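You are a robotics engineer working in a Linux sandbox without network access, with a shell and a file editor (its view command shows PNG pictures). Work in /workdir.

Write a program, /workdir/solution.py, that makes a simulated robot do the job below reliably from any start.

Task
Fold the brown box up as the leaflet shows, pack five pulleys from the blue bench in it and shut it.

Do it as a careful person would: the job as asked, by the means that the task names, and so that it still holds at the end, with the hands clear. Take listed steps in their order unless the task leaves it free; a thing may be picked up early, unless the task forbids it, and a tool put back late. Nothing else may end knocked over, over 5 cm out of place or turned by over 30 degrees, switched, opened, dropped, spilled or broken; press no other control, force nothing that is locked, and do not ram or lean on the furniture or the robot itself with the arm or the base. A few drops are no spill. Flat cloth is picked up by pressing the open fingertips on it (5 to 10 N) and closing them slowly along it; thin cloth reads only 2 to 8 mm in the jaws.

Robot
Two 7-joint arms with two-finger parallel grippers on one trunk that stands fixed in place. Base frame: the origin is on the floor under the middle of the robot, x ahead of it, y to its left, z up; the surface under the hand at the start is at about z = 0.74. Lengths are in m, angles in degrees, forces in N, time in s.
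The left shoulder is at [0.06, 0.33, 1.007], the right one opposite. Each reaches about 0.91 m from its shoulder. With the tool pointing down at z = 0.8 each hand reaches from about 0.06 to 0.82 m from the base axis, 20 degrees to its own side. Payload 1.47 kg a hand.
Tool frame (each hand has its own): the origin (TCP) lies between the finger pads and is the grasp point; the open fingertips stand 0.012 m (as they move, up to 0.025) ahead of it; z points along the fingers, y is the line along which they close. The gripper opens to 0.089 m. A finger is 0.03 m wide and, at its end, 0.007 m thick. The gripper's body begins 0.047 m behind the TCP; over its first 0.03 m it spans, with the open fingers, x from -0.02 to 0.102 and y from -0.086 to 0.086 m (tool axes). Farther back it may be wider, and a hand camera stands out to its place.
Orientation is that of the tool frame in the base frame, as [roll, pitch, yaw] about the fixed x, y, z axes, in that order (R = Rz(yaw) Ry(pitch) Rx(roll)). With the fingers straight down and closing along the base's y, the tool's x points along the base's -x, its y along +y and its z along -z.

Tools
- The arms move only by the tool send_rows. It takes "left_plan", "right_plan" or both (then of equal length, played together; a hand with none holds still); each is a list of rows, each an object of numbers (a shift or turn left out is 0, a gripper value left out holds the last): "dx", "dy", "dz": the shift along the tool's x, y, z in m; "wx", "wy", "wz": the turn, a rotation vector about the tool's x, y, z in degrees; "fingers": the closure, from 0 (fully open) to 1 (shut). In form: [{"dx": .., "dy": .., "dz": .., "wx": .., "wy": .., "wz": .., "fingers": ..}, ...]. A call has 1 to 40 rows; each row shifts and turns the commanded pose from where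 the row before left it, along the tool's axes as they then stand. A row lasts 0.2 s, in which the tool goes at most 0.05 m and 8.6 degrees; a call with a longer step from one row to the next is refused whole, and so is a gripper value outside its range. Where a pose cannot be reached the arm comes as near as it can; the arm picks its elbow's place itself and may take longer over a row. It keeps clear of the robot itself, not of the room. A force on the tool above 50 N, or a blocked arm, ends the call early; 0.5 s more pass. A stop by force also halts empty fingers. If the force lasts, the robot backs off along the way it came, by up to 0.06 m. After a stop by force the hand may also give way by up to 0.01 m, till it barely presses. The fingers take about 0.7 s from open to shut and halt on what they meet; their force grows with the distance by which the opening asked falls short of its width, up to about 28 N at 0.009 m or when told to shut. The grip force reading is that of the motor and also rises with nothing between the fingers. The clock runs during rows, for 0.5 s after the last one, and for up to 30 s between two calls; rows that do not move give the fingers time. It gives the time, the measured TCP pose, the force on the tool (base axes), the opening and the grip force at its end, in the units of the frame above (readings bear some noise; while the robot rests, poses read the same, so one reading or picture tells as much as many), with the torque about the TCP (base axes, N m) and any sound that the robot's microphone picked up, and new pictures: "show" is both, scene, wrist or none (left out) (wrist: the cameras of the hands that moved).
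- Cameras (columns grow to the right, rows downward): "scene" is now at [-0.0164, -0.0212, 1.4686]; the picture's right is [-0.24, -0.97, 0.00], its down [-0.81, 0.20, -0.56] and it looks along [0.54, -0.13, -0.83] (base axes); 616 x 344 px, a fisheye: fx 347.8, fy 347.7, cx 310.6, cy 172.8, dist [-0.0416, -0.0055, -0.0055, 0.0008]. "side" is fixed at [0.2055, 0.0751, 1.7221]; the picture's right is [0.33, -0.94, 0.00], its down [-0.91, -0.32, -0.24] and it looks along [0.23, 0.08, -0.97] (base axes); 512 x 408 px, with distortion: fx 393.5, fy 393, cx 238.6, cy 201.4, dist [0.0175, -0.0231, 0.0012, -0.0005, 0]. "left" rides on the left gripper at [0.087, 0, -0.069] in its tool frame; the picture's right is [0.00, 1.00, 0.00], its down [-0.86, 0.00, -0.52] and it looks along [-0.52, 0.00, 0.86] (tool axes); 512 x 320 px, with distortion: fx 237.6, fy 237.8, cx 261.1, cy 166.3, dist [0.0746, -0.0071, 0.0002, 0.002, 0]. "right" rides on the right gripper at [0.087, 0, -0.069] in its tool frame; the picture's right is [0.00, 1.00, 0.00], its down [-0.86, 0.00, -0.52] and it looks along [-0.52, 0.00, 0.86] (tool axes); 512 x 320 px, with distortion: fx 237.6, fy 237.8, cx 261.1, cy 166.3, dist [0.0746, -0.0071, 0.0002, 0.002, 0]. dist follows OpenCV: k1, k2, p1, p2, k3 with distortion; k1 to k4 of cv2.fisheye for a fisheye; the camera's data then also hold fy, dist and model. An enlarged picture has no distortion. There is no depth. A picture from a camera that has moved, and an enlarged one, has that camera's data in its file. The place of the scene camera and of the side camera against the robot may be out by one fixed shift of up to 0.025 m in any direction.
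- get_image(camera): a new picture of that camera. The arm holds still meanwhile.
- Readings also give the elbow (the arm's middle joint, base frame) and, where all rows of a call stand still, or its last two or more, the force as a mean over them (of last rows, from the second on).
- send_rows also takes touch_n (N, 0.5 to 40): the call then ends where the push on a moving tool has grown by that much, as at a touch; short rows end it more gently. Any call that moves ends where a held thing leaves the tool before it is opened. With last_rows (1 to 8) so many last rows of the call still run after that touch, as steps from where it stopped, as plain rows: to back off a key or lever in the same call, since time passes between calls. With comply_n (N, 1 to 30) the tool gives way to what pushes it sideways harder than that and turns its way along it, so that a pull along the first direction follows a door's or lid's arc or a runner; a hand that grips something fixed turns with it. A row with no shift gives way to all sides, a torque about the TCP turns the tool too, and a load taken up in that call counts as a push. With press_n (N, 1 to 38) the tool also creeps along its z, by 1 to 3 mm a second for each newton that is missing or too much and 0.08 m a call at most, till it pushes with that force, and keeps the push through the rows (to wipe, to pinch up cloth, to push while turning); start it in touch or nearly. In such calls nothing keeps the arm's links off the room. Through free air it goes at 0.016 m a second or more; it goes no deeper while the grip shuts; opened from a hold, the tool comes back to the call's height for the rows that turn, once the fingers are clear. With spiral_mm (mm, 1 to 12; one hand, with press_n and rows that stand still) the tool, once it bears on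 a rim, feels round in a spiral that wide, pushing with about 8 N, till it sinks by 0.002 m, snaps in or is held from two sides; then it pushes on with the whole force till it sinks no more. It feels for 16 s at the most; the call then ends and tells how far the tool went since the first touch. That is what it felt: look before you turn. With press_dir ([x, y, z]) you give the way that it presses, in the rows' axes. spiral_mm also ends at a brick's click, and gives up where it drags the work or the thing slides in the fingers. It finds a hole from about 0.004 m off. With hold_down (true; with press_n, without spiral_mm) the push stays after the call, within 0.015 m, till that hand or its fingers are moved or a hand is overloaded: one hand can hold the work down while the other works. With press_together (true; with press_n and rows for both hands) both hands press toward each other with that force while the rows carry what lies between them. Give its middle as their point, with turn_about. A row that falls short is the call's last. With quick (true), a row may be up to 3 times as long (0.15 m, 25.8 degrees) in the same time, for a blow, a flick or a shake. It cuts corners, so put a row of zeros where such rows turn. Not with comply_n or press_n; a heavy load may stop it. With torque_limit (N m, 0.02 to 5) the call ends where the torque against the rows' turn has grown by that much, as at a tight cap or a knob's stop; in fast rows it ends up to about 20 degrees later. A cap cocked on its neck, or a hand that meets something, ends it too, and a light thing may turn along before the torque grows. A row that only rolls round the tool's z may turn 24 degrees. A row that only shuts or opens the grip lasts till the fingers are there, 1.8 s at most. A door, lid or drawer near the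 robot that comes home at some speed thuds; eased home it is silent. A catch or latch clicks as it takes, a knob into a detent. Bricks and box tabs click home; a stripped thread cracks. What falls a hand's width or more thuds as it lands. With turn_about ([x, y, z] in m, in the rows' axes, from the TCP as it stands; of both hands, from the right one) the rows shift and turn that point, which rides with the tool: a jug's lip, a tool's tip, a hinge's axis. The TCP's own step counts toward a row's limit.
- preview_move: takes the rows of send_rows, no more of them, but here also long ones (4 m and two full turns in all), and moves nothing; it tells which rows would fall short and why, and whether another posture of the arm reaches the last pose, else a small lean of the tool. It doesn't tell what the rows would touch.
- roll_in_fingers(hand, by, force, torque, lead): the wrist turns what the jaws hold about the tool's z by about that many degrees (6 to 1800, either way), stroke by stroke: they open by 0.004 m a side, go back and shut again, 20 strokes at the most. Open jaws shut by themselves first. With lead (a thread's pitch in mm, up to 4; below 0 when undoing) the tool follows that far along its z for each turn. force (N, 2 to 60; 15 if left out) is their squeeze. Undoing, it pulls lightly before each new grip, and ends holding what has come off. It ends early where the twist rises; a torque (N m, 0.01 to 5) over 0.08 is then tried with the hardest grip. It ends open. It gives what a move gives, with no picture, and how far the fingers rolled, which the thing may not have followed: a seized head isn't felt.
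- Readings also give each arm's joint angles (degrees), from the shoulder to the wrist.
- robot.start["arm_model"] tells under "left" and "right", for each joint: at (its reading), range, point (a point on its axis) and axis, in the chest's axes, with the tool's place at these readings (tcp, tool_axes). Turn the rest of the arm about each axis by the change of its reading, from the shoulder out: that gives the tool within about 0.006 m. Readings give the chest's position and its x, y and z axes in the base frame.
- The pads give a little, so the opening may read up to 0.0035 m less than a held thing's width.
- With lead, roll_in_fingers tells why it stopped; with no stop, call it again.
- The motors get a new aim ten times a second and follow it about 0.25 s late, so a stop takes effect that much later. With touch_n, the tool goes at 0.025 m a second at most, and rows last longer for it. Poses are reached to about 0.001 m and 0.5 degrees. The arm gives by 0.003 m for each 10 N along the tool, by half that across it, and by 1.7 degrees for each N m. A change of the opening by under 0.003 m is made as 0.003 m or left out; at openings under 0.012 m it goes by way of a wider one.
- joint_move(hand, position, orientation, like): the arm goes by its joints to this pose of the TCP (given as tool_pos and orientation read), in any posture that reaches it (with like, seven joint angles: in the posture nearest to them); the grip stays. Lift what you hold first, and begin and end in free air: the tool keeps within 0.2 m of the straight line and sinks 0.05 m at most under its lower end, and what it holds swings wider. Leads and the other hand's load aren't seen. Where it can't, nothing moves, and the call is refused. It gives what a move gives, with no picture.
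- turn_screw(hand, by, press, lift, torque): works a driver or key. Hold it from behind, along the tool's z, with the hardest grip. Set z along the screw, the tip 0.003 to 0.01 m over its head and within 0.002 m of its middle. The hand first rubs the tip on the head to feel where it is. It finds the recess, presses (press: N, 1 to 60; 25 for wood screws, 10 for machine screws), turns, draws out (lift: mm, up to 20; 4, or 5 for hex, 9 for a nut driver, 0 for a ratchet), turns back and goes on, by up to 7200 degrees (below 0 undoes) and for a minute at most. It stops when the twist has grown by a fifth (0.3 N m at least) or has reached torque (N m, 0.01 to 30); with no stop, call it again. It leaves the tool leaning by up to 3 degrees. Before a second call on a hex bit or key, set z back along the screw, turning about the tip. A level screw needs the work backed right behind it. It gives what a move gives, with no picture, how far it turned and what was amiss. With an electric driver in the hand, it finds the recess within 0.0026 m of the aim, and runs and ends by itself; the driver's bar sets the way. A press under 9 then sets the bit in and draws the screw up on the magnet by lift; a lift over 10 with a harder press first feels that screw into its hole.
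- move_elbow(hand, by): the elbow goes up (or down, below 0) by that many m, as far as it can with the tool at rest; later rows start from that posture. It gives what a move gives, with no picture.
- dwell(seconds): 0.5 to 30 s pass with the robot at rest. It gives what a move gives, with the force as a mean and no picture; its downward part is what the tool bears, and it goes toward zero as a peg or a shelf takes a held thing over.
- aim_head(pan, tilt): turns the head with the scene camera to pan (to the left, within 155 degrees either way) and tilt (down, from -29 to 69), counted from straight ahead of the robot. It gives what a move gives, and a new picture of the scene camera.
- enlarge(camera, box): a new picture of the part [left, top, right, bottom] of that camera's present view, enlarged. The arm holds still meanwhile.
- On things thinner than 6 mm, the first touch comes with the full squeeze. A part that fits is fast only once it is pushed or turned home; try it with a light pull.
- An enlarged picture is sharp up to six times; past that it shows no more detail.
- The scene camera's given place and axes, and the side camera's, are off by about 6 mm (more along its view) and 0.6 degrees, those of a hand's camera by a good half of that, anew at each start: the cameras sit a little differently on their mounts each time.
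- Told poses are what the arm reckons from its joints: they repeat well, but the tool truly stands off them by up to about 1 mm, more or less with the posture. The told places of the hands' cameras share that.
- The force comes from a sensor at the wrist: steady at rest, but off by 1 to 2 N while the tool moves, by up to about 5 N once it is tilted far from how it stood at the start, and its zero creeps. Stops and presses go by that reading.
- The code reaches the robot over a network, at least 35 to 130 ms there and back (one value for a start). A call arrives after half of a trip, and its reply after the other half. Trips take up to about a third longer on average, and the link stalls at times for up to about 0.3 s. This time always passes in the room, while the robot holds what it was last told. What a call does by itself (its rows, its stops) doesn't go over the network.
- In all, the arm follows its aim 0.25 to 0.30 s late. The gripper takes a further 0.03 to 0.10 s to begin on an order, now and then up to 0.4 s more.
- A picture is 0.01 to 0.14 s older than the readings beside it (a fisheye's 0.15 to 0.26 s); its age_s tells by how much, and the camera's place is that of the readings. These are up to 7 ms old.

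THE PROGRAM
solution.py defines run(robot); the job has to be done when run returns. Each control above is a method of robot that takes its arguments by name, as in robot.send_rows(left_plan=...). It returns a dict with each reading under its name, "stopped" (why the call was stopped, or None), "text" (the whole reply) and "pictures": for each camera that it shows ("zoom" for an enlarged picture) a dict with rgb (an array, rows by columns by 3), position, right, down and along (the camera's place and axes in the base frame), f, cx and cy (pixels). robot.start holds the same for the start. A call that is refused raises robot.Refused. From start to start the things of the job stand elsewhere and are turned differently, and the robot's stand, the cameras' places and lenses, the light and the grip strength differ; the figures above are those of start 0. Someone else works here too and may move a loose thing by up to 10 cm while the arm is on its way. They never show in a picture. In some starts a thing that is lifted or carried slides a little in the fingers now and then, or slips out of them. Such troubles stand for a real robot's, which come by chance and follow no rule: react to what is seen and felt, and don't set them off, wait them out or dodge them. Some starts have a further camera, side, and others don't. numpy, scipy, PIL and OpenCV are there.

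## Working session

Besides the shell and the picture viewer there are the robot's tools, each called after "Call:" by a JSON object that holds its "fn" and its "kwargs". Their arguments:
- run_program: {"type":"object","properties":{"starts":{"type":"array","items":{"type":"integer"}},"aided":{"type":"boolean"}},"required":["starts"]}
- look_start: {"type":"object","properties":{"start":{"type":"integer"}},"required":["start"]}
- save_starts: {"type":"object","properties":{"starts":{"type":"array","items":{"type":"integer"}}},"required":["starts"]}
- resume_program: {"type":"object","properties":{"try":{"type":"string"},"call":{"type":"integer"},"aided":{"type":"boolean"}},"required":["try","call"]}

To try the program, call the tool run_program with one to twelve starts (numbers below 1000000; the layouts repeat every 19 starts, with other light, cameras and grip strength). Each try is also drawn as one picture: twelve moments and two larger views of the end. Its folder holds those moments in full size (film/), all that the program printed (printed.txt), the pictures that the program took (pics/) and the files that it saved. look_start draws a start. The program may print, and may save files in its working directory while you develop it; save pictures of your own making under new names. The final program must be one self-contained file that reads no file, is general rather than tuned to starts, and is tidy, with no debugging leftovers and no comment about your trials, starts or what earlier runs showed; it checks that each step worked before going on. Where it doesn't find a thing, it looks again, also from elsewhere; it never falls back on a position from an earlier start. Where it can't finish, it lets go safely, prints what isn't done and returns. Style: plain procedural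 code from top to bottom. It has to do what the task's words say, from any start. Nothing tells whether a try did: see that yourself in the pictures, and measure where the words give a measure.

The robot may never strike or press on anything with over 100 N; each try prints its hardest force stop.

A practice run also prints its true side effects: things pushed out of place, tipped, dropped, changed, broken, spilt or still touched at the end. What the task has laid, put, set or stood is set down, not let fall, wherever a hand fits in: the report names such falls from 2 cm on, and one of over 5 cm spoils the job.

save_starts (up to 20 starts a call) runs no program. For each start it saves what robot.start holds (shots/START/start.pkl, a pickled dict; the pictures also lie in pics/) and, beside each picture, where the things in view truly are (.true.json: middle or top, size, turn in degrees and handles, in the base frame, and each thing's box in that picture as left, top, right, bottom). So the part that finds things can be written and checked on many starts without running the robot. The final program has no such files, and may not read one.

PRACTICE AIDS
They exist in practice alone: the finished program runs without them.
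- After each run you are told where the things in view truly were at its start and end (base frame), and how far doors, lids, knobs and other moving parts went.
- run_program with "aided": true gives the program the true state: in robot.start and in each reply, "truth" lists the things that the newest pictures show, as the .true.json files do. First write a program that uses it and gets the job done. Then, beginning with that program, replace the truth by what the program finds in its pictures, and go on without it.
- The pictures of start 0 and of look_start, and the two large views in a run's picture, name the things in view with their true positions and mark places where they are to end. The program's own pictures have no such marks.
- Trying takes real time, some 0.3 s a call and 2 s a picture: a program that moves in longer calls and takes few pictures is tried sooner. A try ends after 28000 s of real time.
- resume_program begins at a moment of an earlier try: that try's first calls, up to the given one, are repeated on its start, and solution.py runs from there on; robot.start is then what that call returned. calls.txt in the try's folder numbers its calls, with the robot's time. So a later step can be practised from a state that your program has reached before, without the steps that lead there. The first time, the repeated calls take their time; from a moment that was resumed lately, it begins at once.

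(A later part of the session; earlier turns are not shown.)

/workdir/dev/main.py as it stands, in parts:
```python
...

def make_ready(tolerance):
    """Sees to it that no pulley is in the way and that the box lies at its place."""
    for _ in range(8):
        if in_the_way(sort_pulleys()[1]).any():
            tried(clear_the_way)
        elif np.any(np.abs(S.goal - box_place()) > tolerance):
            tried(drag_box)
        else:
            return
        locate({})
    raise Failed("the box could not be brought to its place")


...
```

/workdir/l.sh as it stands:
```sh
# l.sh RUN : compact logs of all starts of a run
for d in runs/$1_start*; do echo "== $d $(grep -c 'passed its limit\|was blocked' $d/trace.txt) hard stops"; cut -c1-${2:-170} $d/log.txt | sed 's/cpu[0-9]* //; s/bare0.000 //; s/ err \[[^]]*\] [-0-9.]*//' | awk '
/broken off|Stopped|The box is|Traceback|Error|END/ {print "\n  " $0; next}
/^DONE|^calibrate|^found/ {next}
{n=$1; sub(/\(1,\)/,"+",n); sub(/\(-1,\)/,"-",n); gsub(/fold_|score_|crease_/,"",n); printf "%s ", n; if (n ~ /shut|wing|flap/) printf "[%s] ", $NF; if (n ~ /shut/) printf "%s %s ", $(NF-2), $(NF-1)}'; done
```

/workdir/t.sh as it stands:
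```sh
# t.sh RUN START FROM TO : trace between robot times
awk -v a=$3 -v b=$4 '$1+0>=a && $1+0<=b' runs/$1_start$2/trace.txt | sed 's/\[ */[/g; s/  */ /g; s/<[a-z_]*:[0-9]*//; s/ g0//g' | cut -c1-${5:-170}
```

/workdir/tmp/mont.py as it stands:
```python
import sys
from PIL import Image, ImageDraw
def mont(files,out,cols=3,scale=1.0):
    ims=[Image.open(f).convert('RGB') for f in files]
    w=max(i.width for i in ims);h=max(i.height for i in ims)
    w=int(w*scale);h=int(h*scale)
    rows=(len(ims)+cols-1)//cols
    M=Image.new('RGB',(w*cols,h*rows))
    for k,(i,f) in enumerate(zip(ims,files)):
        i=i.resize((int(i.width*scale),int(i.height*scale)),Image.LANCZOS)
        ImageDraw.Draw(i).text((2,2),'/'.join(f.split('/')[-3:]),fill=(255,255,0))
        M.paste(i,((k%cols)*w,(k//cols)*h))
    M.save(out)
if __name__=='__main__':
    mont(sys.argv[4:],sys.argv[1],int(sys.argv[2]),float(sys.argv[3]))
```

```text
truly, at the start (base frame, m): brown box middle [0.523, 0.243, 0.741], turned -6.0 degrees; pulley middle [0.506, -0.141, 0.749], turned 15.0 degrees; brown box inside top [0.524, 0.245, 0.743], turned -6.0 degrees; pulley middle [0.394, 0.012, 0.749], turned -108.0 degrees; pulley middle [0.591, -0.093, 0.749], turned -7.0 degrees; pulley middle [0.493, -0.021, 0.749], turned -35.0 degrees; pulley middle [0.415, -0.138, 0.749], turned -33.0 degrees; brown box left side middle [0.409, 0.256, 0.741], turned to 0.0 degrees (shut 90.0, open 0.0); brown box left back ear middle [0.422, 0.375, 0.741], turned to 0.0 degrees (shut 90.0, open 0.0); brown box back wall middle [0.537, 0.363, 0.741], turned to -0.0 degrees (shut 90.0, open 0.0); brown box front wall middle [0.51, 0.123, 0.741], turned to -0.0 degrees (shut 90.0, open 0.0); brown box left front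 ear middle [0.395, 0.134, 0.741], turned to -0.0 degrees (shut 90.0, open 0.0); brown box wall top middle [0.507, 0.096, 0.741], turned to -0.0 degrees (shut 90.0, open 0.0); brown box right side middle [0.638, 0.23, 0.741], turned to 0.0 degrees (shut 90.0, open 0.0); brown box inner wall middle [0.504, 0.069, 0.741], turned to 0.0 degrees (shut 90.0, open 0.0); brown box right back ear middle [0.652, 0.35, 0.741], turned to 0.0 degrees (shut 90.0, open 0.0)
truly, at the end (base frame, m): brown box middle [0.449, 0.12, 0.741], turned 1.0 degrees; pulley middle [0.402, 0.081, 0.752], turned -106.0 degrees; brown box inside top [0.449, 0.122, 0.743], turned 1.0 degrees; pulley middle [0.5, 0.081, 0.752], turned -75.0 degrees; pulley middle [0.448, 0.123, 0.752], turned -46.0 degrees; pulley middle [0.497, 0.167, 0.752], turned -52.0 degrees; pulley middle [0.4, 0.164, 0.752], turned 16.0 degrees; brown box wall top middle [0.45, 0.026, 0.789], turned to 91.1 degrees (shut 90.0, open 0.0); brown box right front ear middle [0.512, 0.027, 0.766], turned to 89.6 degrees (shut 90.0, open 0.0); brown box front wall middle [0.45, 0.023, 0.766], turned to 89.4 degrees (shut 90.0, open 0.0); brown box right back ear middle [0.512, 0.214, 0.766], turned to 89.4 degrees (shut 90.0, open 0.0); brown box inner wall middle [0.45, 0.03, 0.766], turned to 88.0 degrees (shut 90.0, open 0.0); brown box lid flap middle [0.45, 0.035, 0.767], turned to 86.4 degrees (shut 90.0, open 0.0); brown box back wall middle [0.447, 0.217, 0.766], turned to 87.4 degrees (shut 90.0, open 0.0); brown box left front ear middle [0.388, 0.026, 0.765], turned to 89.6 degrees (shut 90.0, open 0.0); brown box lid middle [0.449, 0.127, 0.788], turned to 93.3 degrees (shut 90.0, open 0.0)
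truly, parts that move: brown box left side turns from 90 (shut) to 0 (open) degrees: 0 at the start, 0 to 146.9 on the way, 90.4 at the end; brown box left back ear turns from 90 (shut) to 0 (open) degrees: 0 at the start, -28.4 to 153.4 on the way, 89.4 at the end; brown box back wall turns from 90 (shut) to 0 (open) degrees: -0 at the start, -0 to 89.5 on the way, 87.4 at the end; brown box front wall turns from 90 (shut) to 0 (open) degrees: -0 at the start, -0.1 to 90.6 on the way, 89.4 at the end; brown box left front ear turns from 90 (shut) to 0 (open) degrees: -0 at the start, -28.5 to 155.4 on the way, 89.6 at the end; brown box wall top turns from 90 (shut) to 0 (open) degrees: -0 at the start, -0 to 97.2 on the way, 91.1 at the end; brown box right side turns from 90 (shut) to 0 (open) degrees: 0 at the start, -0.1 to 146.6 on the way, 89.3 at the end; brown box inner wall turns from 90 (shut) to 0 (open) degrees: 0 at the start, -0.1 to 109.6 on the way, 88 at the end
The box is folded, packed and shut.
DONE

start 64: the program ran to its end; ended at 851 s after 464 calls; force stops 0; side effects: none; picture: runs/059_start64/film.png
truly, at the start (base frame, m): brown box middle [0.536, 0.129, 0.741], turned -3.0 degrees; pulley middle [0.466, -0.128, 0.749], turned -33.0 degrees; brown box inside top [0.536, 0.13, 0.743], turned -3.0 degrees; pulley middle [0.502, -0.221, 0.749], turned -20.0 degrees; pulley middle [0.376, -0.091, 0.749], turned -56.0 degrees; pulley middle [0.423, -0.255, 0.749], turned -89.0 degrees; pulley middle [0.599, -0.136, 0.749], turned 13.0 degrees; brown box left side middle [0.421, 0.134, 0.741], turned to 0.0 degrees (shut 90.0, open 0.0); brown box left back ear middle [0.427, 0.255, 0.741], turned to 0.0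 degrees (shut 90.0, open 0.0); brown box left front ear middle [0.415, 0.012, 0.741], turned to -0.0 degrees (shut 90.0, open 0.0); brown box back wall middle [0.543, 0.249, 0.741], turned to -0.0 degrees (shut 90.0, open 0.0); brown box front wall middle [0.53, 0.008, 0.741], turned to -0.0 degrees (shut 90.0, open 0.0); brown box wall top middle [0.529, -0.019, 0.741], turned to -0.0 degrees (shut 90.0, open 0.0); brown box right side middle [0.652, 0.123, 0.741], turned to 0.0 degrees (shut 90.0, open 0.0); brown box inner wall middle [0.527, -0.046, 0.741], turned to 0.0 degrees (shut 90.0, open 0.0); brown box left lid wing middle [0.443, 0.373, 0.741], turned to 0.0 degrees (shut 90.0, open 0.0)
truly, at the end (base frame, m): brown box middle [0.454, 0.125, 0.741], turned 1.0 degrees; pulley middle [0.453, 0.128, 0.752], turned -55.0 degrees; brown box inside top [0.454, 0.126, 0.743], turned 1.0 degrees; pulley middle [0.5, 0.17, 0.752], turned -32.0 degrees; pulley middle [0.404, 0.168, 0.752], turned 16.0 degrees; pulley middle [0.502, 0.087, 0.752], turned -18.0 degrees; pulley middle [0.405, 0.085, 0.752], turned -88.0 degrees; brown box wall top middle [0.456, 0.031, 0.789], turned to 90.9 degrees (shut 90.0, open 0.0); brown box right front ear middle [0.518, 0.033, 0.766], turned to 89.6 degrees (shut 90.0, open 0.0); brown box right back ear middle [0.516, 0.219, 0.766], turned to 89.4 degrees (shut 90.0, open 0.0); brown box front wall middle [0.456, 0.028, 0.766], turned to 89.4 degrees (shut 90.0, open 0.0); brown box lid flap middle [0.456, 0.039, 0.769], turned to 86.7 degrees (shut 90.0, open 0.0); brown box inner wall middle [0.456, 0.035, 0.766], turned to 88.3 degrees (shut 90.0, open 0.0); brown box back wall middle [0.451, 0.222, 0.766], turned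 to 87.4 degrees (shut 90.0, open 0.0); brown box left front ear middle [0.393, 0.03, 0.766], turned to 89.6 degrees (shut 90.0, open 0.0); brown box lid middle [0.453, 0.132, 0.789], turned to 92.9 degrees (shut 90.0, open 0.0)
truly, parts that move: brown box left side turns from 90 (shut) to 0 (open) degrees: 0 at the start, 0 to 150.9 on the way, 90 at the end; brown box left back ear turns from 90 (shut) to 0 (open) degrees: 0 at the start, -44.7 to 158.7 on the way, 89.4 at the end; brown box left front ear turns from 90 (shut) to 0 (open) degrees: -0 at the start, -44.7 to 153 on the way, 89.6 at the end; brown box back wall turns from 90 (shut) to 0 (open) degrees: -0 at the start, -0 to 89.5 on the way, 87.4 at the end; brown box front wall turns from 90 (shut) to 0 (open) degrees: -0 at the start, -0.1 to 90.6 on the way, 89.4 at the end; brown box wall top turns from 90 (shut) to 0 (open) degrees: -0 at the start, -0 to 97.2 on the way, 90.9 at the end; brown box right side turns from 90 (shut) to 0 (open) degrees: 0 at the start, -0.1 to 145.6 on the way, 89.3 at the end; brown box inner wall turns from 90 (shut) to 0 (open) degrees: 0 at the start, 0 to 108.3 on the way, 88.3 at the end
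The box is folded, packed and shut.
DONE

start 65: the program ran to its end; ended at 926 s after 508 calls; force stops 0; side effects: none; picture: runs/059_start65/film.png
truly, at the start (base frame, m): brown box middle [0.541, 0.276, 0.741], turned 6.0 degrees; pulley middle [0.419, -0.089, 0.749], turned -61.0 degrees; brown box inside top [0.541, 0.278, 0.743], turned 6.0 degrees; pulley middle [0.543, -0.073, 0.749], turned -8.0 degrees; pulley middle [0.633, 0.021, 0.749], turned 14.0 degrees; pulley middle [0.5, 0.025, 0.749], turned -40.0 degrees; pulley middle [0.365, 0.04, 0.749], turned -85.0 degrees; brown box back wall middle [0.528, 0.396, 0.741], turned to -0.0 degrees (shut 90.0, open 0.0); brown box left back ear middle [0.414, 0.383, 0.741], turned to 0.0 degrees (shut 90.0, open 0.0); brown box left side middle [0.426, 0.264, 0.741], turned to 0.0 degrees (shut 90.0, open 0.0); brown box right back ear middle [0.643, 0.407, 0.741], turned to 0.0 degrees (shut 90.0, open 0.0); brown box right side middle [0.656, 0.288, 0.741], turned to 0.0 degrees (shut 90.0, open 0.0); brown box lid middle [0.516, 0.511, 0.741], turned to 0.0 degrees (shut 90.0, open 0.0); brown box left lid wing middle [0.411, 0.503, 0.741], turned to 0.0 degrees (shut 90.0, open 0.0); brown box front wall middle [0.553, 0.156, 0.741], turned to -0.0 degrees (shut 90.0, open 0.0); brown box left front ear middle [0.439, 0.142, 0.741], turned to -0.0 degrees (shut 90.0, open 0.0)
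truly, at the end (base frame, m): brown box middle [0.451, 0.118, 0.741], turned -1.0 degrees; pulley middle [0.497, 0.08, 0.752], turned -84.0 degrees; brown box inside top [0.451, 0.12, 0.743], turned -1.0 degrees; pulley middle [0.402, 0.165, 0.752], turned -44.0 degrees; pulley middle [0.496, 0.161, 0.752], turned -6.0 degrees; pulley middle [0.402, 0.082, 0.752], turned -13.0 degrees; pulley middle [0.451, 0.122, 0.752], turned -62.0 degrees; brown box wall top middle [0.449, 0.025, 0.789], turned to 90.8 degrees (shut 90.0, open 0.0); brown box right front ear middle [0.512, 0.024, 0.766], turned to 89.6 degrees (shut 90.0, open 0.0); brown box front wall middle [0.449, 0.022, 0.766], turned to 89.4 degrees (shut 90.0, open 0.0); brown box right back ear middle [0.517, 0.211, 0.766], turned to 89.4 degrees (shut 90.0, open 0.0); brown box lid flap middle [0.449, 0.033, 0.769], turned to 86.6 degrees (shut 90.0, open 0.0); brown box inner wall middle [0.449, 0.029, 0.766], turned to 88.4 degrees (shut 90.0, open 0.0); brown box back wall middle [0.453, 0.216, 0.766], turned to 87.4 degrees (shut 90.0, open 0.0); brown box left front ear middle [0.387, 0.026, 0.765], turned to 89.6 degrees (shut 90.0, open 0.0); brown box lid middle [0.451, 0.126, 0.789], turned to 93.0 degrees (shut 90.0, open 0.0)
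truly, parts that move: brown box back wall turns from 90 (shut) to 0 (open) degrees: -0 at the start, -0 to 89.6 on the way, 87.4 at the end; brown box left back ear turns from 90 (shut) to 0 (open) degrees: 0 at the start, -29.5 to 158.7 on the way, 89.4 at the end; brown box left side turns from 90 (shut) to 0 (open) degrees: 0 at the start, 0 to 147.2 on the way, 90.2 at the end; brown box right back ear turns from 90 (shut) to 0 (open) degrees: 0 at the start, -24 to 150.9 on the way, 89.4 at the end; brown box right side turns from 90 (shut) to 0 (open) degrees: 0 at the start, -0.1 to 144.8 on the way, 89.3 at the end; brown box lid turns from 90 (shut) to 0 (open) degrees: 0 at the start, -3.3 to 93 on the way, 93 at the end; brown box left lid wing turns from 90 (shut) to 0 (open) degrees: 0 at the start, 0 to 160.4 on the way, 94.4 at the end; brown box front wall turns from 90 (shut) to 0 (open) degrees: -0 at the start, -0.1 to 90.6 on the way, 89.4 at the end
The box is folded, packed and shut.
DONE

start 66: the program ran to its end; ended at 1053 s after 558 calls; force stops 3, the hardest at 56 N; side effects: none; picture: runs/059_start66/film.png
truly, at the start (base frame, m): brown box middle [0.494, 0.332, 0.741], turned -33.0 degrees; pulley middle [0.418, -0.083, 0.749], turned -64.0 degrees; brown box inside top [0.495, 0.334, 0.743], turned -33.0 degrees; pulley middle [0.5, 0.044, 0.749], turned -42.0 degrees; pulley middle [0.591, -0.047, 0.749], turned -4.0 degrees; pulley middle [0.508, -0.101, 0.749], turned -32.0 degrees; pulley middle [0.392, 0.065, 0.749], turned -96.0 degrees; brown box left side middle [0.397, 0.396, 0.741], turned to 0.0 degrees (shut 90.0, open 0.0); brown box back wall middle [0.56, 0.433, 0.741], turned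 to -0.0 degrees (shut 90.0, open 0.0); brown box left back ear middle [0.463, 0.496, 0.741], turned to 0.0 degrees (shut 90.0, open 0.0); brown box front wall middle [0.428, 0.231, 0.741], turned to -0.0 degrees (shut 90.0, open 0.0); brown box right side middle [0.591, 0.269, 0.741], turned to 0.0 degrees (shut 90.0, open 0.0); brown box left front ear middle [0.33, 0.293, 0.741], turned to -0.0 degrees (shut 90.0, open 0.0); brown box right back ear middle [0.656, 0.37, 0.741], turned to 0.0 degrees (shut 90.0, open 0.0); brown box wall top middle [0.413, 0.208, 0.741], turned to -0.0 degrees (shut 90.0, open 0.0); brown box lid middle [0.623, 0.53, 0.741], turned to 0.0 degrees (shut 90.0, open 0.0)
truly, at the end (base frame, m): brown box middle [0.449, 0.115, 0.741], turned 0.0 degrees; pulley middle [0.497, 0.077, 0.752], turned -96.0 degrees; brown box inside top [0.449, 0.117, 0.743], turned 0.0 degrees; pulley middle [0.399, 0.16, 0.752], turned -83.0 degrees; pulley middle [0.401, 0.079, 0.752], turned 15.0 degrees; pulley middle [0.448, 0.119, 0.752], turned -64.0 degrees; pulley middle [0.496, 0.161, 0.752], turned -13.0 degrees; brown box lid flap middle [0.448, 0.031, 0.808], turned to 87.8 degrees (shut 90.0, open 0.0); brown box wall top middle [0.448, 0.022, 0.789], turned to 94.6 degrees (shut 90.0, open 0.0); brown box right front ear middle [0.511, 0.022, 0.766], turned to 89.6 degrees (shut 90.0, open 0.0); brown box front wall middle [0.448, 0.018, 0.766], turned to 89.4 degrees (shut 90.0, open 0.0); brown box inner wall middle [0.448, 0.025, 0.765], turned to 84.5 degrees (shut 90.0, open 0.0); brown box right back ear middle [0.513, 0.208, 0.766], turned to 89.3 degrees (shut 90.0, open 0.0); brown box back wall middle [0.449, 0.213, 0.766],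 turned to 86.3 degrees (shut 90.0, open 0.0); brown box lid middle [0.449, 0.125, 0.808], turned to 81.8 degrees (shut 90.0, open 0.0); brown box right lid wing middle [0.535, 0.118, 0.791], turned to 90.6 degrees (shut 90.0, open 0.0)
truly, parts that move: brown box left side turns from 90 (shut) to 0 (open) degrees: 0 at the start, 0 to 147.1 on the way, 90.1 at the end; brown box back wall turns from 90 (shut) to 0 (open) degrees: -0 at the start, -0 to 89 on the way, 86.3 at the end; brown box left back ear turns from 90 (shut) to 0 (open) degrees: 0 at the start, -29.2 to 152.6 on the way, 89.4 at the end; brown box front wall turns from 90 (shut) to 0 (open) degrees: -0 at the start, -0.1 to 90.6 on the way, 89.4 at the end; brown box right side turns from 90 (shut) to 0 (open) degrees: 0 at the start, -0.1 to 144.8 on the way, 89.7 at the end; brown box left front ear turns from 90 (shut) to 0 (open) degrees: -0 at the start, -29.3 to 155.4 on the way, 89.6 at the end; brown box right back ear turns from 90 (shut) to 0 (open) degrees: 0 at the start, -23.9 to 152.3 on the way, 89.3 at the end; brown box wall top turns from 90 (shut) to 0 (open) degrees: -0 at the start, -0 to 97.2 on the way, 94.6 at the end
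shut_lid was broken off: stopped in row 19 (right hand): the force on the tool passed its limit at 56 N (the readings are from after the stop); the commanded pose is now the measured one
shut_lid was broken off: stopped in row 19 (right hand): the force on the tool passed its limit at 55 N (the readings are from after the stop); the commanded pose is now the measured one
shut_lid was broken off: stopped in row 19 (right hand): the force on the tool passed its limit at 56 N (the readings are from after the stop); the commanded pose is now the measured one
Stopped: shut_lid did not work. Not done: shut box.
DONE

start 67: the program ran to its end; ended at 929 s after 496 calls; force stops 0; side effects: none; picture: runs/059_start67/film.png
truly, at the start (base frame, m): brown box middle [0.49, 0.22, 0.741], turned -20.0 degrees; pulley middle [0.408, -0.171, 0.749], turned -49.0 degrees; brown box inside top [0.491, 0.222, 0.743], turned -20.0 degrees; pulley middle [0.48, -0.074, 0.749], turned -33.0 degrees; pulley middle [0.493, -0.191, 0.749], turned -15.0 degrees; pulley middle [0.379, -0.023, 0.749], turned -116.0 degrees; pulley middle [0.615, -0.045, 0.749], turned -11.0 degrees; brown box front wall middle [0.449, 0.107, 0.741], turned to -0.0 degrees (shut 90.0, open 0.0); brown box wall top middle [0.439, 0.081, 0.741], turned to -0.0 degrees (shut 90.0, open 0.0); brown box left front ear middle [0.34, 0.145, 0.741], turned to -0.0 degrees (shut 90.0, open 0.0); brown box left side middle [0.382, 0.26, 0.741], turned to 0.0 degrees (shut 90.0, open 0.0); brown box inner wall middle [0.43, 0.056, 0.741], turned to 0.0 degrees (shut 90.0, open 0.0); brown box right front ear middle [0.556, 0.065, 0.741], turned to -0.0 degrees (shut 90.0, open 0.0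); brown box right side middle [0.599, 0.18, 0.741], turned to 0.0 degrees (shut 90.0, open 0.0); brown box back wall middle [0.532, 0.333, 0.741], turned to -0.0 degrees (shut 90.0, open 0.0); brown box left back ear middle [0.424, 0.373, 0.741], turned to 0.0 degrees (shut 90.0, open 0.0)
truly, at the end (base frame, m): brown box middle [0.452, 0.126, 0.741], turned 0.0 degrees; pulley middle [0.449, 0.129, 0.752], turned -115.0 degrees; brown box inside top [0.452, 0.127, 0.743], turned 0.0 degrees; pulley middle [0.498, 0.171, 0.752], turned -51.0 degrees; pulley middle [0.404, 0.088, 0.752], turned 7.0 degrees; pulley middle [0.401, 0.171, 0.752], turned -48.0 degrees; pulley middle [0.499, 0.089, 0.752], turned -15.0 degrees; brown box wall top middle [0.452, 0.032, 0.789], turned to 91.1 degrees (shut 90.0, open 0.0); brown box right front ear middle [0.515, 0.032, 0.766], turned to 89.6 degrees (shut 90.0, open 0.0); brown box right back ear middle [0.517, 0.219, 0.766], turned to 89.4 degrees (shut 90.0, open 0.0); brown box front wall middle [0.452, 0.029, 0.766], turned to 89.4 degrees (shut 90.0, open 0.0); brown box lid flap middle [0.452, 0.04, 0.768], turned to 86.6 degrees (shut 90.0, open 0.0); brown box inner wall middle [0.452, 0.036, 0.766], turned to 88.1 degrees (shut 90.0, open 0.0); brown box back wall middle [0.452, 0.223, 0.766], turned to 87.4 degrees (shut 90.0, open 0.0); brown box left front ear middle [0.39, 0.032, 0.765], turned to 89.6 degrees (shut 90.0, open 0.0); brown box lid middle [0.452, 0.133, 0.789], turned to 93.0 degrees (shut 90.0, open 0.0)
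truly, parts that move: brown box front wall turns from 90 (shut) to 0 (open) degrees: -0 at the start, -0.1 to 90.6 on the way, 89.4 at the end; brown box wall top turns from 90 (shut) to 0 (open) degrees: -0 at the start, -0 to 97.2 on the way, 91.1 at the end; brown box left front ear turns from 90 (shut) to 0 (open) degrees: -0 at the start, -31.1 to 153.3 on the way, 89.6 at the end; brown box left side turns from 90 (shut) to 0 (open) degrees: 0 at the start, 0 to 147.5 on the way, 90.3 at the end; brown box inner wall turns from 90 (shut) to 0 (open) degrees: 0 at the start, 0 to 110.1 on the way, 88.1 at the end; brown box right front ear turns from 90 (shut) to 0 (open) degrees: -0 at the start, -23.3 to 151.7 on the way, 89.6 at the end; brown box right side turns from 90 (shut) to 0 (open) degrees: 0 at the start, -0.1 to 144.6 on the way, 89.4 at the end; brown box back wall turns from 90 (shut) to 0 (open) degrees: -0 at the start, -0 to 89.8 on the way, 87.4 at the end
The box is folded, packed and shut.
DONE

start 68: the program ran to its end; ended at 852 s after 446 calls; force stops 0; side effects: none; picture: runs/059_start68/film.png
truly, at the start (base frame, m): brown box middle [0.518, 0.177, 0.741], turned 6.0 degrees; pulley middle [0.379, -0.173, 0.749], turned 0.0 degrees; brown box inside top [0.518, 0.179, 0.743], turned 6.0 degrees; pulley middle [0.48, -0.107, 0.749], turned -59.0 degrees; pulley middle [0.379, -0.083, 0.749], turned -60.0 degrees; pulley middle [0.42, -0.252, 0.749], turned -37.0 degrees; pulley middle [0.516, -0.207, 0.749], turned 21.0 degrees; brown box left side middle [0.403, 0.165, 0.741], turned to 0.0 degrees (shut 90.0, open 0.0); brown box left back ear middle [0.391, 0.285, 0.741], turned to 0.0 degrees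 (shut 90.0, open 0.0); brown box back wall middle [0.505, 0.298, 0.741], turned to -0.0 degrees (shut 90.0, open 0.0); brown box left front ear middle [0.416, 0.043, 0.741], turned to -0.0 degrees (shut 90.0, open 0.0); brown box front wall middle [0.531, 0.057, 0.741], turned to -0.0 degrees (shut 90.0, open 0.0); brown box wall top middle [0.534, 0.03, 0.741], turned to -0.0 degrees (shut 90.0, open 0.0); brown box right side middle [0.633, 0.19, 0.741], turned to 0.0 degrees (shut 90.0, open 0.0); brown box inner wall middle [0.537, 0.003, 0.741], turned to 0.0 degrees (shut 90.0, open 0.0); brown box left lid wing middle [0.388, 0.404, 0.741], turned to 0.0 degrees (shut 90.0, open 0.0)
truly, at the end (base frame, m): brown box middle [0.456, 0.126, 0.741], turned 2.0 degrees; pulley middle [0.457, 0.13, 0.752], turned -99.0 degrees; brown box inside top [0.456, 0.127, 0.743], turned 2.0 degrees; pulley middle [0.503, 0.173, 0.752], turned -57.0 degrees; pulley middle [0.408, 0.17, 0.752], turned 22.0 degrees; pulley middle [0.507, 0.088, 0.752], turned 22.0 degrees; pulley middle [0.41, 0.086, 0.752], turned -39.0 degrees; brown box wall top middle [0.459, 0.032, 0.789], turned to 90.9 degrees (shut 90.0, open 0.0); brown box right front ear middle [0.521, 0.034, 0.766], turned to 89.6 degrees (shut 90.0, open 0.0); brown box right back ear middle [0.519, 0.221, 0.766], turned to 89.4 degrees (shut 90.0, open 0.0); brown box front wall middle [0.459, 0.029, 0.766], turned to 89.4 degrees (shut 90.0, open 0.0); brown box lid flap middle [0.459, 0.04, 0.768], turned to 86.6 degrees (shut 90.0, open 0.0); brown box inner wall middle [0.459, 0.036, 0.766], turned to 88.3 degrees (shut 90.0, open 0.0); brown box back wall middle [0.454, 0.223, 0.766], turned to 87.4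 degrees (shut 90.0, open 0.0); brown box left front ear middle [0.397, 0.031, 0.766], turned to 89.6 degrees (shut 90.0, open 0.0); brown box lid middle [0.456, 0.133, 0.789], turned to 93.1 degrees (shut 90.0, open 0.0)
truly, parts that move: brown box left side turns from 90 (shut) to 0 (open) degrees: 0 at the start, 0 to 148 on the way, 90 at the end; brown box left back ear turns from 90 (shut) to 0 (open) degrees: 0 at the start, -33 to 155 on the way, 89.4 at the end; brown box back wall turns from 90 (shut) to 0 (open) degrees: -0 at the start, -0 to 89.5 on the way, 87.4 at the end; brown box left front ear turns from 90 (shut) to 0 (open) degrees: -0 at the start, -33 to 154.4 on the way, 89.6 at the end; brown box front wall turns from 90 (shut) to 0 (open) degrees: -0 at the start, -0.2 to 90.6 on the way, 89.4 at the end; brown box wall top turns from 90 (shut) to 0 (open) degrees: -0 at the start, -0 to 97.1 on the way, 90.9 at the end; brown box right side turns from 90 (shut) to 0 (open) degrees: 0 at the start, -0.1 to 146.7 on the way, 89.3 at the end; brown box inner wall turns from 90 (shut) to 0 (open) degrees: 0 at the start, 0 to 108.7 on the way, 88.3 at the end
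The box is folded, packed and shut.
DONE

start 69: the program ran to its end; ended at 878 s after 467 calls; force stops 0; side effects: none; picture: runs/059_start69/film.png
truly, at the start (base frame, m): brown box middle [0.373, 0.191, 0.741], turned -4.0 degrees; pulley middle [0.488, -0.07, 0.749], turned 21.0 degrees; brown box inside top [0.373, 0.193, 0.743], turned -4.0 degrees; pulley middle [0.316, -0.077, 0.749], turned -90.0 degrees; pulley middle [0.3, -0.163, 0.749], turned -88.0 degrees; pulley middle [0.388, -0.082, 0.749], turned -20.0 degrees; pulley middle [0.425, -0.161, 0.749], turned 19.0 degrees; brown box right side middle [0.488, 0.183, 0.741], turned to 0.0 degrees (shut 90.0, open 0.0); brown box back wall middle [0.38, 0.312, 0.741], turned to -0.0 degrees (shut 90.0, open 0.0); brown box front wall middle [0.365, 0.07, 0.741], turned to -0.0 degrees (shut 90.0, open 0.0); brown box right back ear middle [0.496, 0.303, 0.741], turned to 0.0 degrees (shut 90.0, open 0.0); brown box right front ear middle [0.48, 0.061, 0.741], turned to -0.0 degrees (shut 90.0, open 0.0); brown box wall top middle [0.363, 0.043, 0.741], turned to -0.0 degrees (shut 90.0, open 0.0); brown box left side middle [0.257, 0.199, 0.741], turned to 0.0 degrees (shut 90.0, open 0.0); brown box inner wall middle [0.361, 0.016, 0.741], turned to 0.0 degrees (shut 90.0, open 0.0); brown box left back ear middle [0.265, 0.318, 0.741], turned to 0.0 degrees (shut 90.0, open 0.0)
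truly, at the end (base frame, m): brown box middle [0.349, 0.122, 0.741], turned 1.0 degrees; pulley middle [0.299, 0.167, 0.752], turned 20.0 degrees; brown box inside top [0.349, 0.124, 0.743], turned 1.0 degrees; pulley middle [0.345, 0.125, 0.752], turned -49.0 degrees; pulley middle [0.395, 0.167, 0.752], turned 1.0 degrees; pulley middle [0.395, 0.085, 0.752], turned 19.0 degrees; pulley middle [0.299, 0.083, 0.752], turned -87.0 degrees; brown box wall top middle [0.35, 0.028, 0.79], turned to 90.1 degrees (shut 90.0, open 0.0); brown box right front ear middle [0.413, 0.029, 0.766], turned to 89.6 degrees (shut 90.0, open 0.0); brown box front wall middle [0.35, 0.025, 0.766], turned to 89.4 degrees (shut 90.0, open 0.0); brown box right back ear middle [0.413, 0.216, 0.766], turned to 89.4 degrees (shut 90.0, open 0.0); brown box lid flap middle [0.35, 0.037, 0.768], turned to 86.6 degrees (shut 90.0, open 0.0); brown box inner wall middle [0.35, 0.032, 0.766], turned to 89.0 degrees (shut 90.0, open 0.0); brown box back wall middle [0.348, 0.22, 0.766], turned to 87.4 degrees (shut 90.0, open 0.0); brown box left front ear middle [0.288, 0.028, 0.765], turned to 89.6 degrees (shut 90.0, open 0.0); brown box lid middle [0.349, 0.129, 0.789], turned to 93.1 degrees (shut 90.0, open 0.0)
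truly, parts that move: brown box right side turns from 90 (shut) to 0 (open) degrees: 0 at the start, -0.1 to 145.9 on the way, 89.2 at the end; brown box back wall turns from 90 (shut) to 0 (open) degrees: -0 at the start, -0 to 87.5 on the way, 87.4 at the end; brown box front wall turns from 90 (shut) to 0 (open) degrees: -0 at the start, -0.3 to 90.6 on the way, 89.4 at the end; brown box right back ear turns from 90 (shut) to 0 (open) degrees: 0 at the start, -26.9 to 152 on the way, 89.4 at the end; brown box right front ear turns from 90 (shut) to 0 (open) degrees: -0 at the start, -27 to 152.5 on the way, 89.6 at the end; brown box wall top turns from 90 (shut) to 0 (open) degrees: -0 at the start, -0 to 97.3 on the way, 90.1 at the end; brown box left side turns from 90 (shut) to 0 (open) degrees: 0 at the start, 0 to 147.3 on the way, 90.3 at the end; brown box inner wall turns from 90 (shut) to 0 (open) degrees: 0 at the start, 0 to 107.2 on the way, 89 at the end
pack was broken off: right hand out of reach, approached as far as the arm can: row 2 (row 2: the arm would meet the other arm; short by 0.03 m and 0.0 degrees)
The box is folded, packed and shut.
DONE

start 70: the program ran to its end; ended at 898 s after 488 calls; force stops 0; side effects: none; picture: runs/059_start70/film.png
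truly, at the start (base frame, m): brown box middle [0.586, 0.23, 0.741], turned -17.0 degrees; pulley middle [0.473, -0.211, 0.749], turned -72.0 degrees; brown box inside top [0.586, 0.231, 0.743], turned -17.0 degrees; pulley middle [0.552, -0.05, 0.749], turned -39.0 degrees; pulley middle [0.569, -0.184, 0.749], turned -2.0 degrees; pulley middle [0.659, -0.136, 0.749], turned -5.0 degrees; pulley middle [0.433, -0.068, 0.749], turned -89.0 degrees; brown box left front ear middle [0.44, 0.146, 0.741], turned to -0.0 degrees (shut 90.0, open 0.0); brown box left side middle [0.475, 0.263, 0.741], turned to 0.0 degrees (shut 90.0, open 0.0); brown box front wall middle [0.551, 0.114, 0.741], turned to -0.0 degrees (shut 90.0, open 0.0); brown box wall top middle [0.543, 0.088, 0.741], turned to -0.0 degrees (shut 90.0, open 0.0); brown box inner wall middle [0.535, 0.062, 0.741], turned to 0.0 degrees (shut 90.0, open 0.0); brown box left back ear middle [0.51, 0.378, 0.741], turned to 0.0 degrees (shut 90.0, open 0.0); brown box right front ear middle [0.661, 0.079, 0.741], turned to -0.0 degrees (shut 90.0, open 0.0); brown box right side middle [0.697, 0.196, 0.741], turned to 0.0 degrees (shut 90.0, open 0.0); brown box back wall middle [0.621, 0.345, 0.741], turned to -0.0 degrees (shut 90.0, open 0.0)
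truly, at the end (base frame, m): brown box middle [0.503, 0.125, 0.741], turned 0.0 degrees; pulley middle [0.503, 0.13, 0.752], turned -60.0 degrees; brown box inside top [0.503, 0.127, 0.743], turned 0.0 degrees; pulley middle [0.549, 0.172, 0.752], turned -89.0 degrees; pulley middle [0.455, 0.171, 0.752], turned -6.0 degrees; pulley middle [0.551, 0.087, 0.752], turned -2.0 degrees; pulley middle [0.454, 0.088, 0.752], turned -72.0 degrees; brown box wall top middle [0.503, 0.032, 0.789], turned to 93.8 degrees (shut 90.0, open 0.0); brown box right front ear middle [0.565, 0.032, 0.766], turned to 89.6 degrees (shut 90.0, open 0.0); brown box front wall middle [0.503, 0.028, 0.766], turned to 89.4 degrees (shut 90.0, open 0.0); brown box lid flap middle [0.503, 0.04, 0.768], turned to 86.6 degrees (shut 90.0, open 0.0); brown box inner wall middle [0.503, 0.035, 0.765], turned to 85.4 degrees (shut 90.0, open 0.0); brown box right back ear middle [0.567, 0.219, 0.766], turned to 89.4 degrees (shut 90.0, open 0.0); brown box back wall middle [0.503, 0.223, 0.766], turned to 87.4 degrees (shut 90.0, open 0.0); brown box left front ear middle [0.441, 0.031, 0.765], turned to 89.6 degrees (shut 90.0, open 0.0); brown box left back ear middle [0.438, 0.218, 0.765], turned to 89.4 degrees (shut 90.0, open 0.0)
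truly, parts that move: brown box left front ear turns from 90 (shut) to 0 (open) degrees: -0 at the start, -27.9 to 154.8 on the way, 89.6 at the end; brown box left side turns from 90 (shut) to 0 (open) degrees: 0 at the start, 0 to 146.7 on the way, 90.2 at the end; brown box front wall turns from 90 (shut) to 0 (open) degrees: -0 at the start, -0.3 to 90.6 on the way, 89.4 at the end; brown box wall top turns from 90 (shut) to 0 (open) degrees: -0 at the start, -0 to 97.2 on the way, 93.8 at the end; brown box inner wall turns from 90 (shut) to 0 (open) degrees: 0 at the start, 0 to 109.6 on the way, 85.4 at the end; brown box left back ear turns from 90 (shut) to 0 (open) degrees: 0 at the start, -27.9 to 152.7 on the way, 89.4 at the end; brown box right front ear turns from 90 (shut) to 0 (open) degrees: -0 at the start, -22.9 to 149.7 on the way, 89.6 at the end; brown box right side turns from 90 (shut) to 0 (open) degrees: 0 at the start, -0.1 to 144.4 on the way, 89.7 at the end
The box is folded, packed and shut.
DONE

start 71: the program ran to its end; ended at 956 s after 506 calls; force stops 0; side effects: none; picture: runs/059_start71/film.png
truly, at the start (base frame, m): brown box middle [0.508, 0.322, 0.741], turned 24.0 degrees; pulley middle [0.578, 0.033, 0.749], turned 3.0 degrees; brown box inside top [0.508, 0.323, 0.743], turned 24.0 degrees; pulley middle [0.391, -0.078, 0.749], turned -73.0 degrees; pulley middle [0.527, -0.105, 0.749], turned -35.0 degrees; pulley middle [0.401, 0.021, 0.749], turned -87.0 degrees; pulley middle [0.486, 0.039, 0.749], turned -15.0 degrees; brown box left side middle [0.403, 0.274, 0.741], turned to 0.0 degrees (shut 90.0, open 0.0); brown box left front ear middle [0.453, 0.163, 0.741], turned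 to -0.0 degrees (shut 90.0, open 0.0); brown box front wall middle [0.558, 0.212, 0.741], turned to -0.0 degrees (shut 90.0, open 0.0); brown box wall top middle [0.569, 0.187, 0.741], turned to -0.0 degrees (shut 90.0, open 0.0); brown box left back ear middle [0.354, 0.384, 0.741], turned to 0.0 degrees (shut 90.0, open 0.0); brown box inner wall middle [0.58, 0.162, 0.741], turned to 0.0 degrees (shut 90.0, open 0.0); brown box back wall middle [0.459, 0.432, 0.741], turned to -0.0 degrees (shut 90.0, open 0.0); brown box right side middle [0.614, 0.369, 0.741], turned to 0.0 degrees (shut 90.0, open 0.0); brown box right front ear middle [0.664, 0.258, 0.741], turned to -0.0 degrees (shut 90.0, open 0.0)
truly, at the end (base frame, m): brown box middle [0.452, 0.121, 0.741], turned 0.0 degrees; pulley middle [0.453, 0.127, 0.752], turned -35.0 degrees; brown box inside top [0.452, 0.123, 0.743], turned 0.0 degrees; pulley middle [0.501, 0.083, 0.752], turned 78.0 degrees; pulley middle [0.405, 0.168, 0.752], turned -106.0 degrees; pulley middle [0.404, 0.084, 0.752], turned -53.0 degrees; pulley middle [0.501, 0.166, 0.752], turned -35.0 degrees; brown box wall top middle [0.453, 0.027, 0.789], turned to 93.8 degrees (shut 90.0, open 0.0); brown box right front ear middle [0.515, 0.028, 0.766], turned to 89.6 degrees (shut 90.0, open 0.0); brown box right back ear middle [0.517, 0.215, 0.766], turned to 89.4 degrees (shut 90.0, open 0.0); brown box front wall middle [0.453, 0.024, 0.766], turned to 89.4 degrees (shut 90.0, open 0.0); brown box lid flap middle [0.453, 0.036, 0.768], turned to 86.4 degrees (shut 90.0, open 0.0); brown box inner wall middle [0.453, 0.031, 0.765], turned to 85.3 degrees (shut 90.0, open 0.0); brown box back wall middle [0.452, 0.219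, 0.766], turned to 87.4 degrees (shut 90.0, open 0.0); brown box left front ear middle [0.39, 0.027, 0.766], turned to 89.6 degrees (shut 90.0, open 0.0); brown box left back ear middle [0.388, 0.214, 0.765], turned to 89.4 degrees (shut 90.0, open 0.0)
truly, parts that move: brown box left side turns from 90 (shut) to 0 (open) degrees: 0 at the start, 0 to 147.6 on the way, 90 at the end; brown box left front ear turns from 90 (shut) to 0 (open) degrees: -0 at the start, -31.6 to 152.8 on the way, 89.6 at the end; brown box front wall turns from 90 (shut) to 0 (open) degrees: -0 at the start, -0.1 to 90.6 on the way, 89.4 at the end; brown box wall top turns from 90 (shut) to 0 (open) degrees: -0 at the start, -0 to 97.2 on the way, 93.8 at the end; brown box left back ear turns from 90 (shut) to 0 (open) degrees: 0 at the start, -31.6 to 154.6 on the way, 89.4 at the end; brown box inner wall turns from 90 (shut) to 0 (open) degrees: 0 at the start, 0 to 109.7 on the way, 85.3 at the end; brown box back wall turns from 90 (shut) to 0 (open) degrees: -0 at the start, -0 to 90.3 on the way, 87.4 at the end; brown box right side turns from 90 (shut) to 0 (open) degrees: 0 at the start, -0.1 to 146.1 on the way, 89.7 at the end
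The box is folded, packed and shut.
DONE
```

```bash
cd /workdir; sh l.sh 059 | sed 's/side- side+ back_ear+ back_ear- front_ear+ front_ear- front_wall roll_front_wall seat_tabs make_ready back_wall raise_lid/.../; s/make_ready/mr/g; /The box is folded/d'
```

```text
== runs/059_start60 0 hard stops
mr mr mr far_side side- side+ back_ear+ back_ear- mr back_ear- front_ear+ front_ear- front_wall roll_front_wall seat_tabs mr back_wall raise_lid wing+ [fwg=96] wing- [nwg=97] flap [fwg=96] pack_pulleys shut_lid [fl=86] bw=87 lid=91 
== runs/059_start61 0 hard stops
mr mr far_side ... wing+ [fwg=96] wing- [nwg=95] flap [fwg=96] pack_pulleys shut_lid [fl=86] bw=86 lid=91 
== runs/059_start62 0 hard stops

  clear_the_way was broken off: right hand out of reach, approached as far as the arm can: row 5 (row 5: the arm is stretched; short by 0.039 m and 2.0 degrees)
mr mr mr mr far_side ... wing+ [fwg=97] wing- [nwg=95] flap [fwg=97] pack_pulleys shut_lid [fl=86] bw=87 lid=91 
== runs/059_start63 0 hard stops
mr mr mr far_side ... wing+ [fwg=97] wing- [nwg=98] flap [fwg=97] pack_pulleys shut_lid [fl=86] bw=87 lid=92 
== runs/059_start64 0 hard stops
mr mr far_side ... wing+ [fwg=97] wing- [nwg=97] flap [fwg=97] pack_pulleys shut_lid [fl=86] bw=87 lid=91 
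== runs/059_start65 0 hard stops
mr mr mr far_side ... wing+ [fwg=95] wing- [nwg=96] flap [fwg=94] pack_pulleys shut_lid [fl=86] bw=88 lid=91 
== runs/059_start66 6 hard stops
mr mr mr far_side ... wing+ [fwg=94] wing- [nwg=95] flap [fwg=93] pack_pulleys shut_lid [fl=87] bw=86 lid=82 
  shut_lid was broken off: stopped in row 19 (right hand): the force on the tool passed its limit at 56 N (the readings are from after the stop); the commanded pose is now 
shut_lid [fl=88] bw=86 lid=81 
  shut_lid was broken off: stopped in row 19 (right hand): the force on the tool passed its limit at 55 N (the readings are from after the stop); the commanded pose is now 
shut_lid [fl=87] bw=86 lid=81 
  shut_lid was broken off: stopped in row 19 (right hand): the force on the tool passed its limit at 56 N (the readings are from after the stop); the commanded pose is now 
shut_lid [fl=88] bw=86 lid=82 
  Stopped: shut_lid did not work. Not done: shut box.
== runs/059_start67 0 hard stops
mr mr mr far_side ... wing+ [fwg=96] wing- [nwg=96] flap [fwg=96] pack_pulleys shut_lid [fl=86] bw=87 lid=91 
== runs/059_start68 0 hard stops
mr far_side ... wing+ [fwg=98] wing- [nwg=96] flap [fwg=98] pack_pulleys shut_lid [fl=86] bw=87 lid=91 
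== runs/059_start69 0 hard stops
mr mr far_side ... wing+ [fwg=96] wing- [nwg=96] flap [fwg=96] 
  pack was broken off: right hand out of reach, approached as far as the arm can: row 2 (row 2: the arm would meet the other arm; short by 0.03 m and 0.0 degrees)
pack_pulleys pack_pulleys shut_lid [fl=86] bw=86 lid=91 
== runs/059_start70 0 hard stops
mr mr mr far_side ... wing+ [fwg=96] wing- [nwg=96] flap [fwg=96] pack_pulleys shut_lid [fl=86] bw=87 lid=91 
== runs/059_start71 0 hard stops
mr mr mr far_side ... wing+ [fwg=96] wing- [nwg=97] flap [fwg=94] pack_pulleys shut_lid [fl=86] bw=87 lid=92 
```

```bash
cd /workdir
ls runs/059_start66/pics | tail -12; grep "shut_lid" runs/059_start66/trace.txt | sed 's/\[ */[/g; s/  */ /g; s/<[a-z_]*:[0-9]*//; s/ g0//g; s/shut_lid//' | cut -c1-110 | sed -n '8,22p'; grep -n "^def shut_lid" solution.py; for r in runs/057_start* runs/054_start*; do grep "crease_flap" $r/log.txt | tail -1| sed 's/.*fl=/fl=/' | tr '\n' ';'; done
```

```text
572_left.json
572_left.png
573_right.json
573_right.png
576_scene.json
576_scene.png
591_scene.json
591_scene.png
592_left.json
592_left.png
593_right.json
593_right.png
879.0 :1049 l [-0.6 -40. 126.9] F[-0.4 0.9 0.7] r [-0.3 -170.8 139.7] F[0.2 0.1 -0.4] 
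880.2 :1050 l [-0.4 -40. 127. ] F[-0.2 0.5 0.9] r [-0.3 -82.3 164.9] F[0.7 -0.2 -0.5] 
882.4 :1050 l [-0.6 -40.2 126.7] F[-0.4 0.6 0.2] r [0.7 -83.1 124.8] F[0.1 -0.9 0.7] 
884.5 :1051 l [-0. 129.2 34.7] F[-0.4 0.4 0.5] r [0.6 -82.7 124.9] F[0. 0. 0.2] 
886.1 :1052 l [-0.7 102.2 34.9] F[-0.3 0.4 0.2] r [0.6 -82.7 124.9] F[-0. -0.3 0.4] 
890.7 :1053 l [-0.1 104.1 35.4] F[-1.1 4. 1.2] r [2. -89.6 54.2] F[1.4 -2.5 0.9] 
896.2 hold:227 l [-0.1 104.1 35.4] F[-0.7 3.9 0.5] r [2. -89.6 54. ] F[1.5 -2.6 0.8] 
897.6 :1056 l [-0.4 102.9 35. ] F[-0.2 1.4 0.7] r [0. -103.1 55. ] F[0.5 0.1 -0.4] 
898.8 :1057 l [-0.5 102.8 34.8] F[-0.3 0.4 0.3] r [0.6 -72.6 110.4] F[0.2 0.1 -0.3] 
900.5 :1058 l [-0.6 102.7 34.9] F[-0.4 0.8 0.4] r [0.7 -72.4 91.5] F[0.4 0.5 0.9] stopped in row 1 (right hand
905.1 hold:227 l [-0.6 102.7 34.9] F[-0.2 0.6 0.3] r [0.7 -72.4 91.5] F[0.6 0.5 0.7] 
906.7 :1060 l [-0.6 102.7 34.8] F[-0.3 0.6 0.2] r [0.9 -73. 112. ] F[0. 0.4 -0.6] 
908.3 :1061 l [-0.6 122.3 35.4] F[-0.5 0.3 0.3] r [0.6 -73. 111.7] F[0. 0.3 -0.6] 
911.8 hold:227 l [-0.7 122. 35.4] F[-0.3 0.3 0.2] r [0.6 -73. 111.7] F[0.1 0.3 -0.5] 
 cpu2 bare0.000 t915 box [447. 120.] -0.0 bw=86 lid=82 fl=87
1039:def shut_lid():
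fl=63/62 nwg=96/94 fwg=96/92;fl=61/60 nwg=93/93 fwg=95/93;fl=57/58 nwg=97/95 fwg=96/94;fl=61/60 nwg=96/94 fwg=96/92;fl=60/59 nwg=98/94 fwg=96/93;fl=61/60 nwg=94/94 fwg=95/92;fl=57/56 nwg=95/95 fwg=95/92;fl=58/58 nwg=97/95 fwg=97/95;fl=62/61 nwg=98/95 fwg=96/94;fl=60/60 nwg=95/95 fwg=96/92;fl=61/61 nwg=95/95 fwg=96/94;fl=60/59 nwg=99/95 fwg=98/95;fl=58/58 nwg=96/95 fwg=95/92;fl=59/59 nwg=97/95 fwg=96/92;fl=58/57 nwg=94/94 fwg=94/92;fl=60/60 nwg=97/94 fwg=94/92;fl=59/59 nwg=96/95 fwg=96/93;fl=60/62 nwg=95/94 fwg=97/94;
```

```bash
cd /workdir && for s in 60 61 62 63 64 65 66 67 68 69 70 71; do echo -n "$s "; grep "shut_lid:105[38]" runs/059_start$s/trace.txt | head -3 | sed 's/\[ */[/g; s/  */ /g; s/<[a-z_]*:[0-9]*//; s/ g0//g; s/^[0-9.]* shut_lid:105[38]//; s/stopped in.*/STOP/' | awk 'NR==1{printf "%s | ", $0} NR==2{sub(/ l .* r /,"r ");print}'; done; grep "crease_flap\|pack_p" runs/059_start66/log.txt | cut -c1-100
```

```text
60  l [-0.2 104.7 34.2] F[-1.2 5.1 -0.5] r [1.1 -90.1 55.4] F[2.4 -0.8 0.2]  | r [-0.3 -73.2 52. ] F[1.5 2.6 -1.5] 
61  l [0.5 103.9 35.7] F[-0.8 6.6 1.2] r [0.7 -90.1 55.2] F[-1.4 -4.5 2.3]  | r [0. -72.7 52.4] F[-1.7 -0.4 1.5] 
62  l [-0.1 103.4 34.1] F[-0.8 5.6 0.1] r [2.2 -91.2 55.4] F[0.8 -4.7 1.6]  | r [0.1 -73.1 52.1] F[-0.3 0.5 0.7] 
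63  l [0.6 104.2 34.9] F[-1.4 6. 0. ] r [2.2 -90.9 55.3] F[1.1 -4.9 1.2]  | r [0.5 -71.7 51.7] F[1. 0.8 0.1] 
64  l [0. 104.7 35.2] F[0.1 3.1 1.2] r [0.7 -89.6 56.5] F[1.2 -3.2 1.9]  | r [-0.1 -72.1 53.1] F[0.6 -0. 1.2] 
65  l [-0.2 103.7 32.5] F[0.9 4.7 -0.9] r [1.4 -90.5 54.8] F[1. -5.7 0.3]  | r [-0.5 -71.9 52.3] F[0.6 -0.2 -0.3] 
66  l [-0.1 104.1 35.4] F[-1.1 4. 1.2] r [2. -89.6 54.2] F[1.4 -2.5 0.9]  | r [0.7 -72.4 91.5] F[0.4 0.5 0.9] STOP
67  l [-0.3 105. 33.9] F[-0.9 4.8 1.2] r [2.5 -90.6 56.3] F[1.2 -4.9 1.1]  | r [-0.1 -72.2 52.6] F[-0.3 0.1 0.3] 
68  l [1.3 103.3 35.9] F[-0.1 3.3 1.2] r [1.3 -90. 56.2] F[0. -2.8 1.3]  | r [-0.4 -72.7 52.5] F[-0.7 1.2 0.7] 
69  l [0. 103.6 36.2] F[1.1 7.4 -0.4] r [1.1 -89.4 55.2] F[1.4 -6.5 1.5]  | r [-0.1 -71.2 52.5] F[0.5 -0.8 0.5] 
70  l [-0.5 104.4 33.5] F[0.1 3.1 -0.5] r [0.2 -90.4 55.3] F[1.2 -2.8 1.1]  | r [-1.1 -72.2 52.3] F[1.1 0.7 0.7] 
71  l [-0.1 103.8 34. ] F[-0.1 5.2 -0.1] r [1.3 -91.2 55. ] F[0.9 -5.7 1.4]  | r [-1.8 -72.5 51.6] F[-0. -0.3 0.6] 
crease_flap cpu1 bare0.000 t758 box [448. 122.] 0.1 bw=11 fl=58 nwg=95 fwg=93
pack_pulleys cpu0 bare0.000 t852 box [448. 122.] 0.1
```

```bash
cd /workdir && python tmp/mont.py tmp/m.png 2 1 runs/059_start66/pics/592_left.png runs/059_start66/pics/593_right.png
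```

```text
(no output)
```

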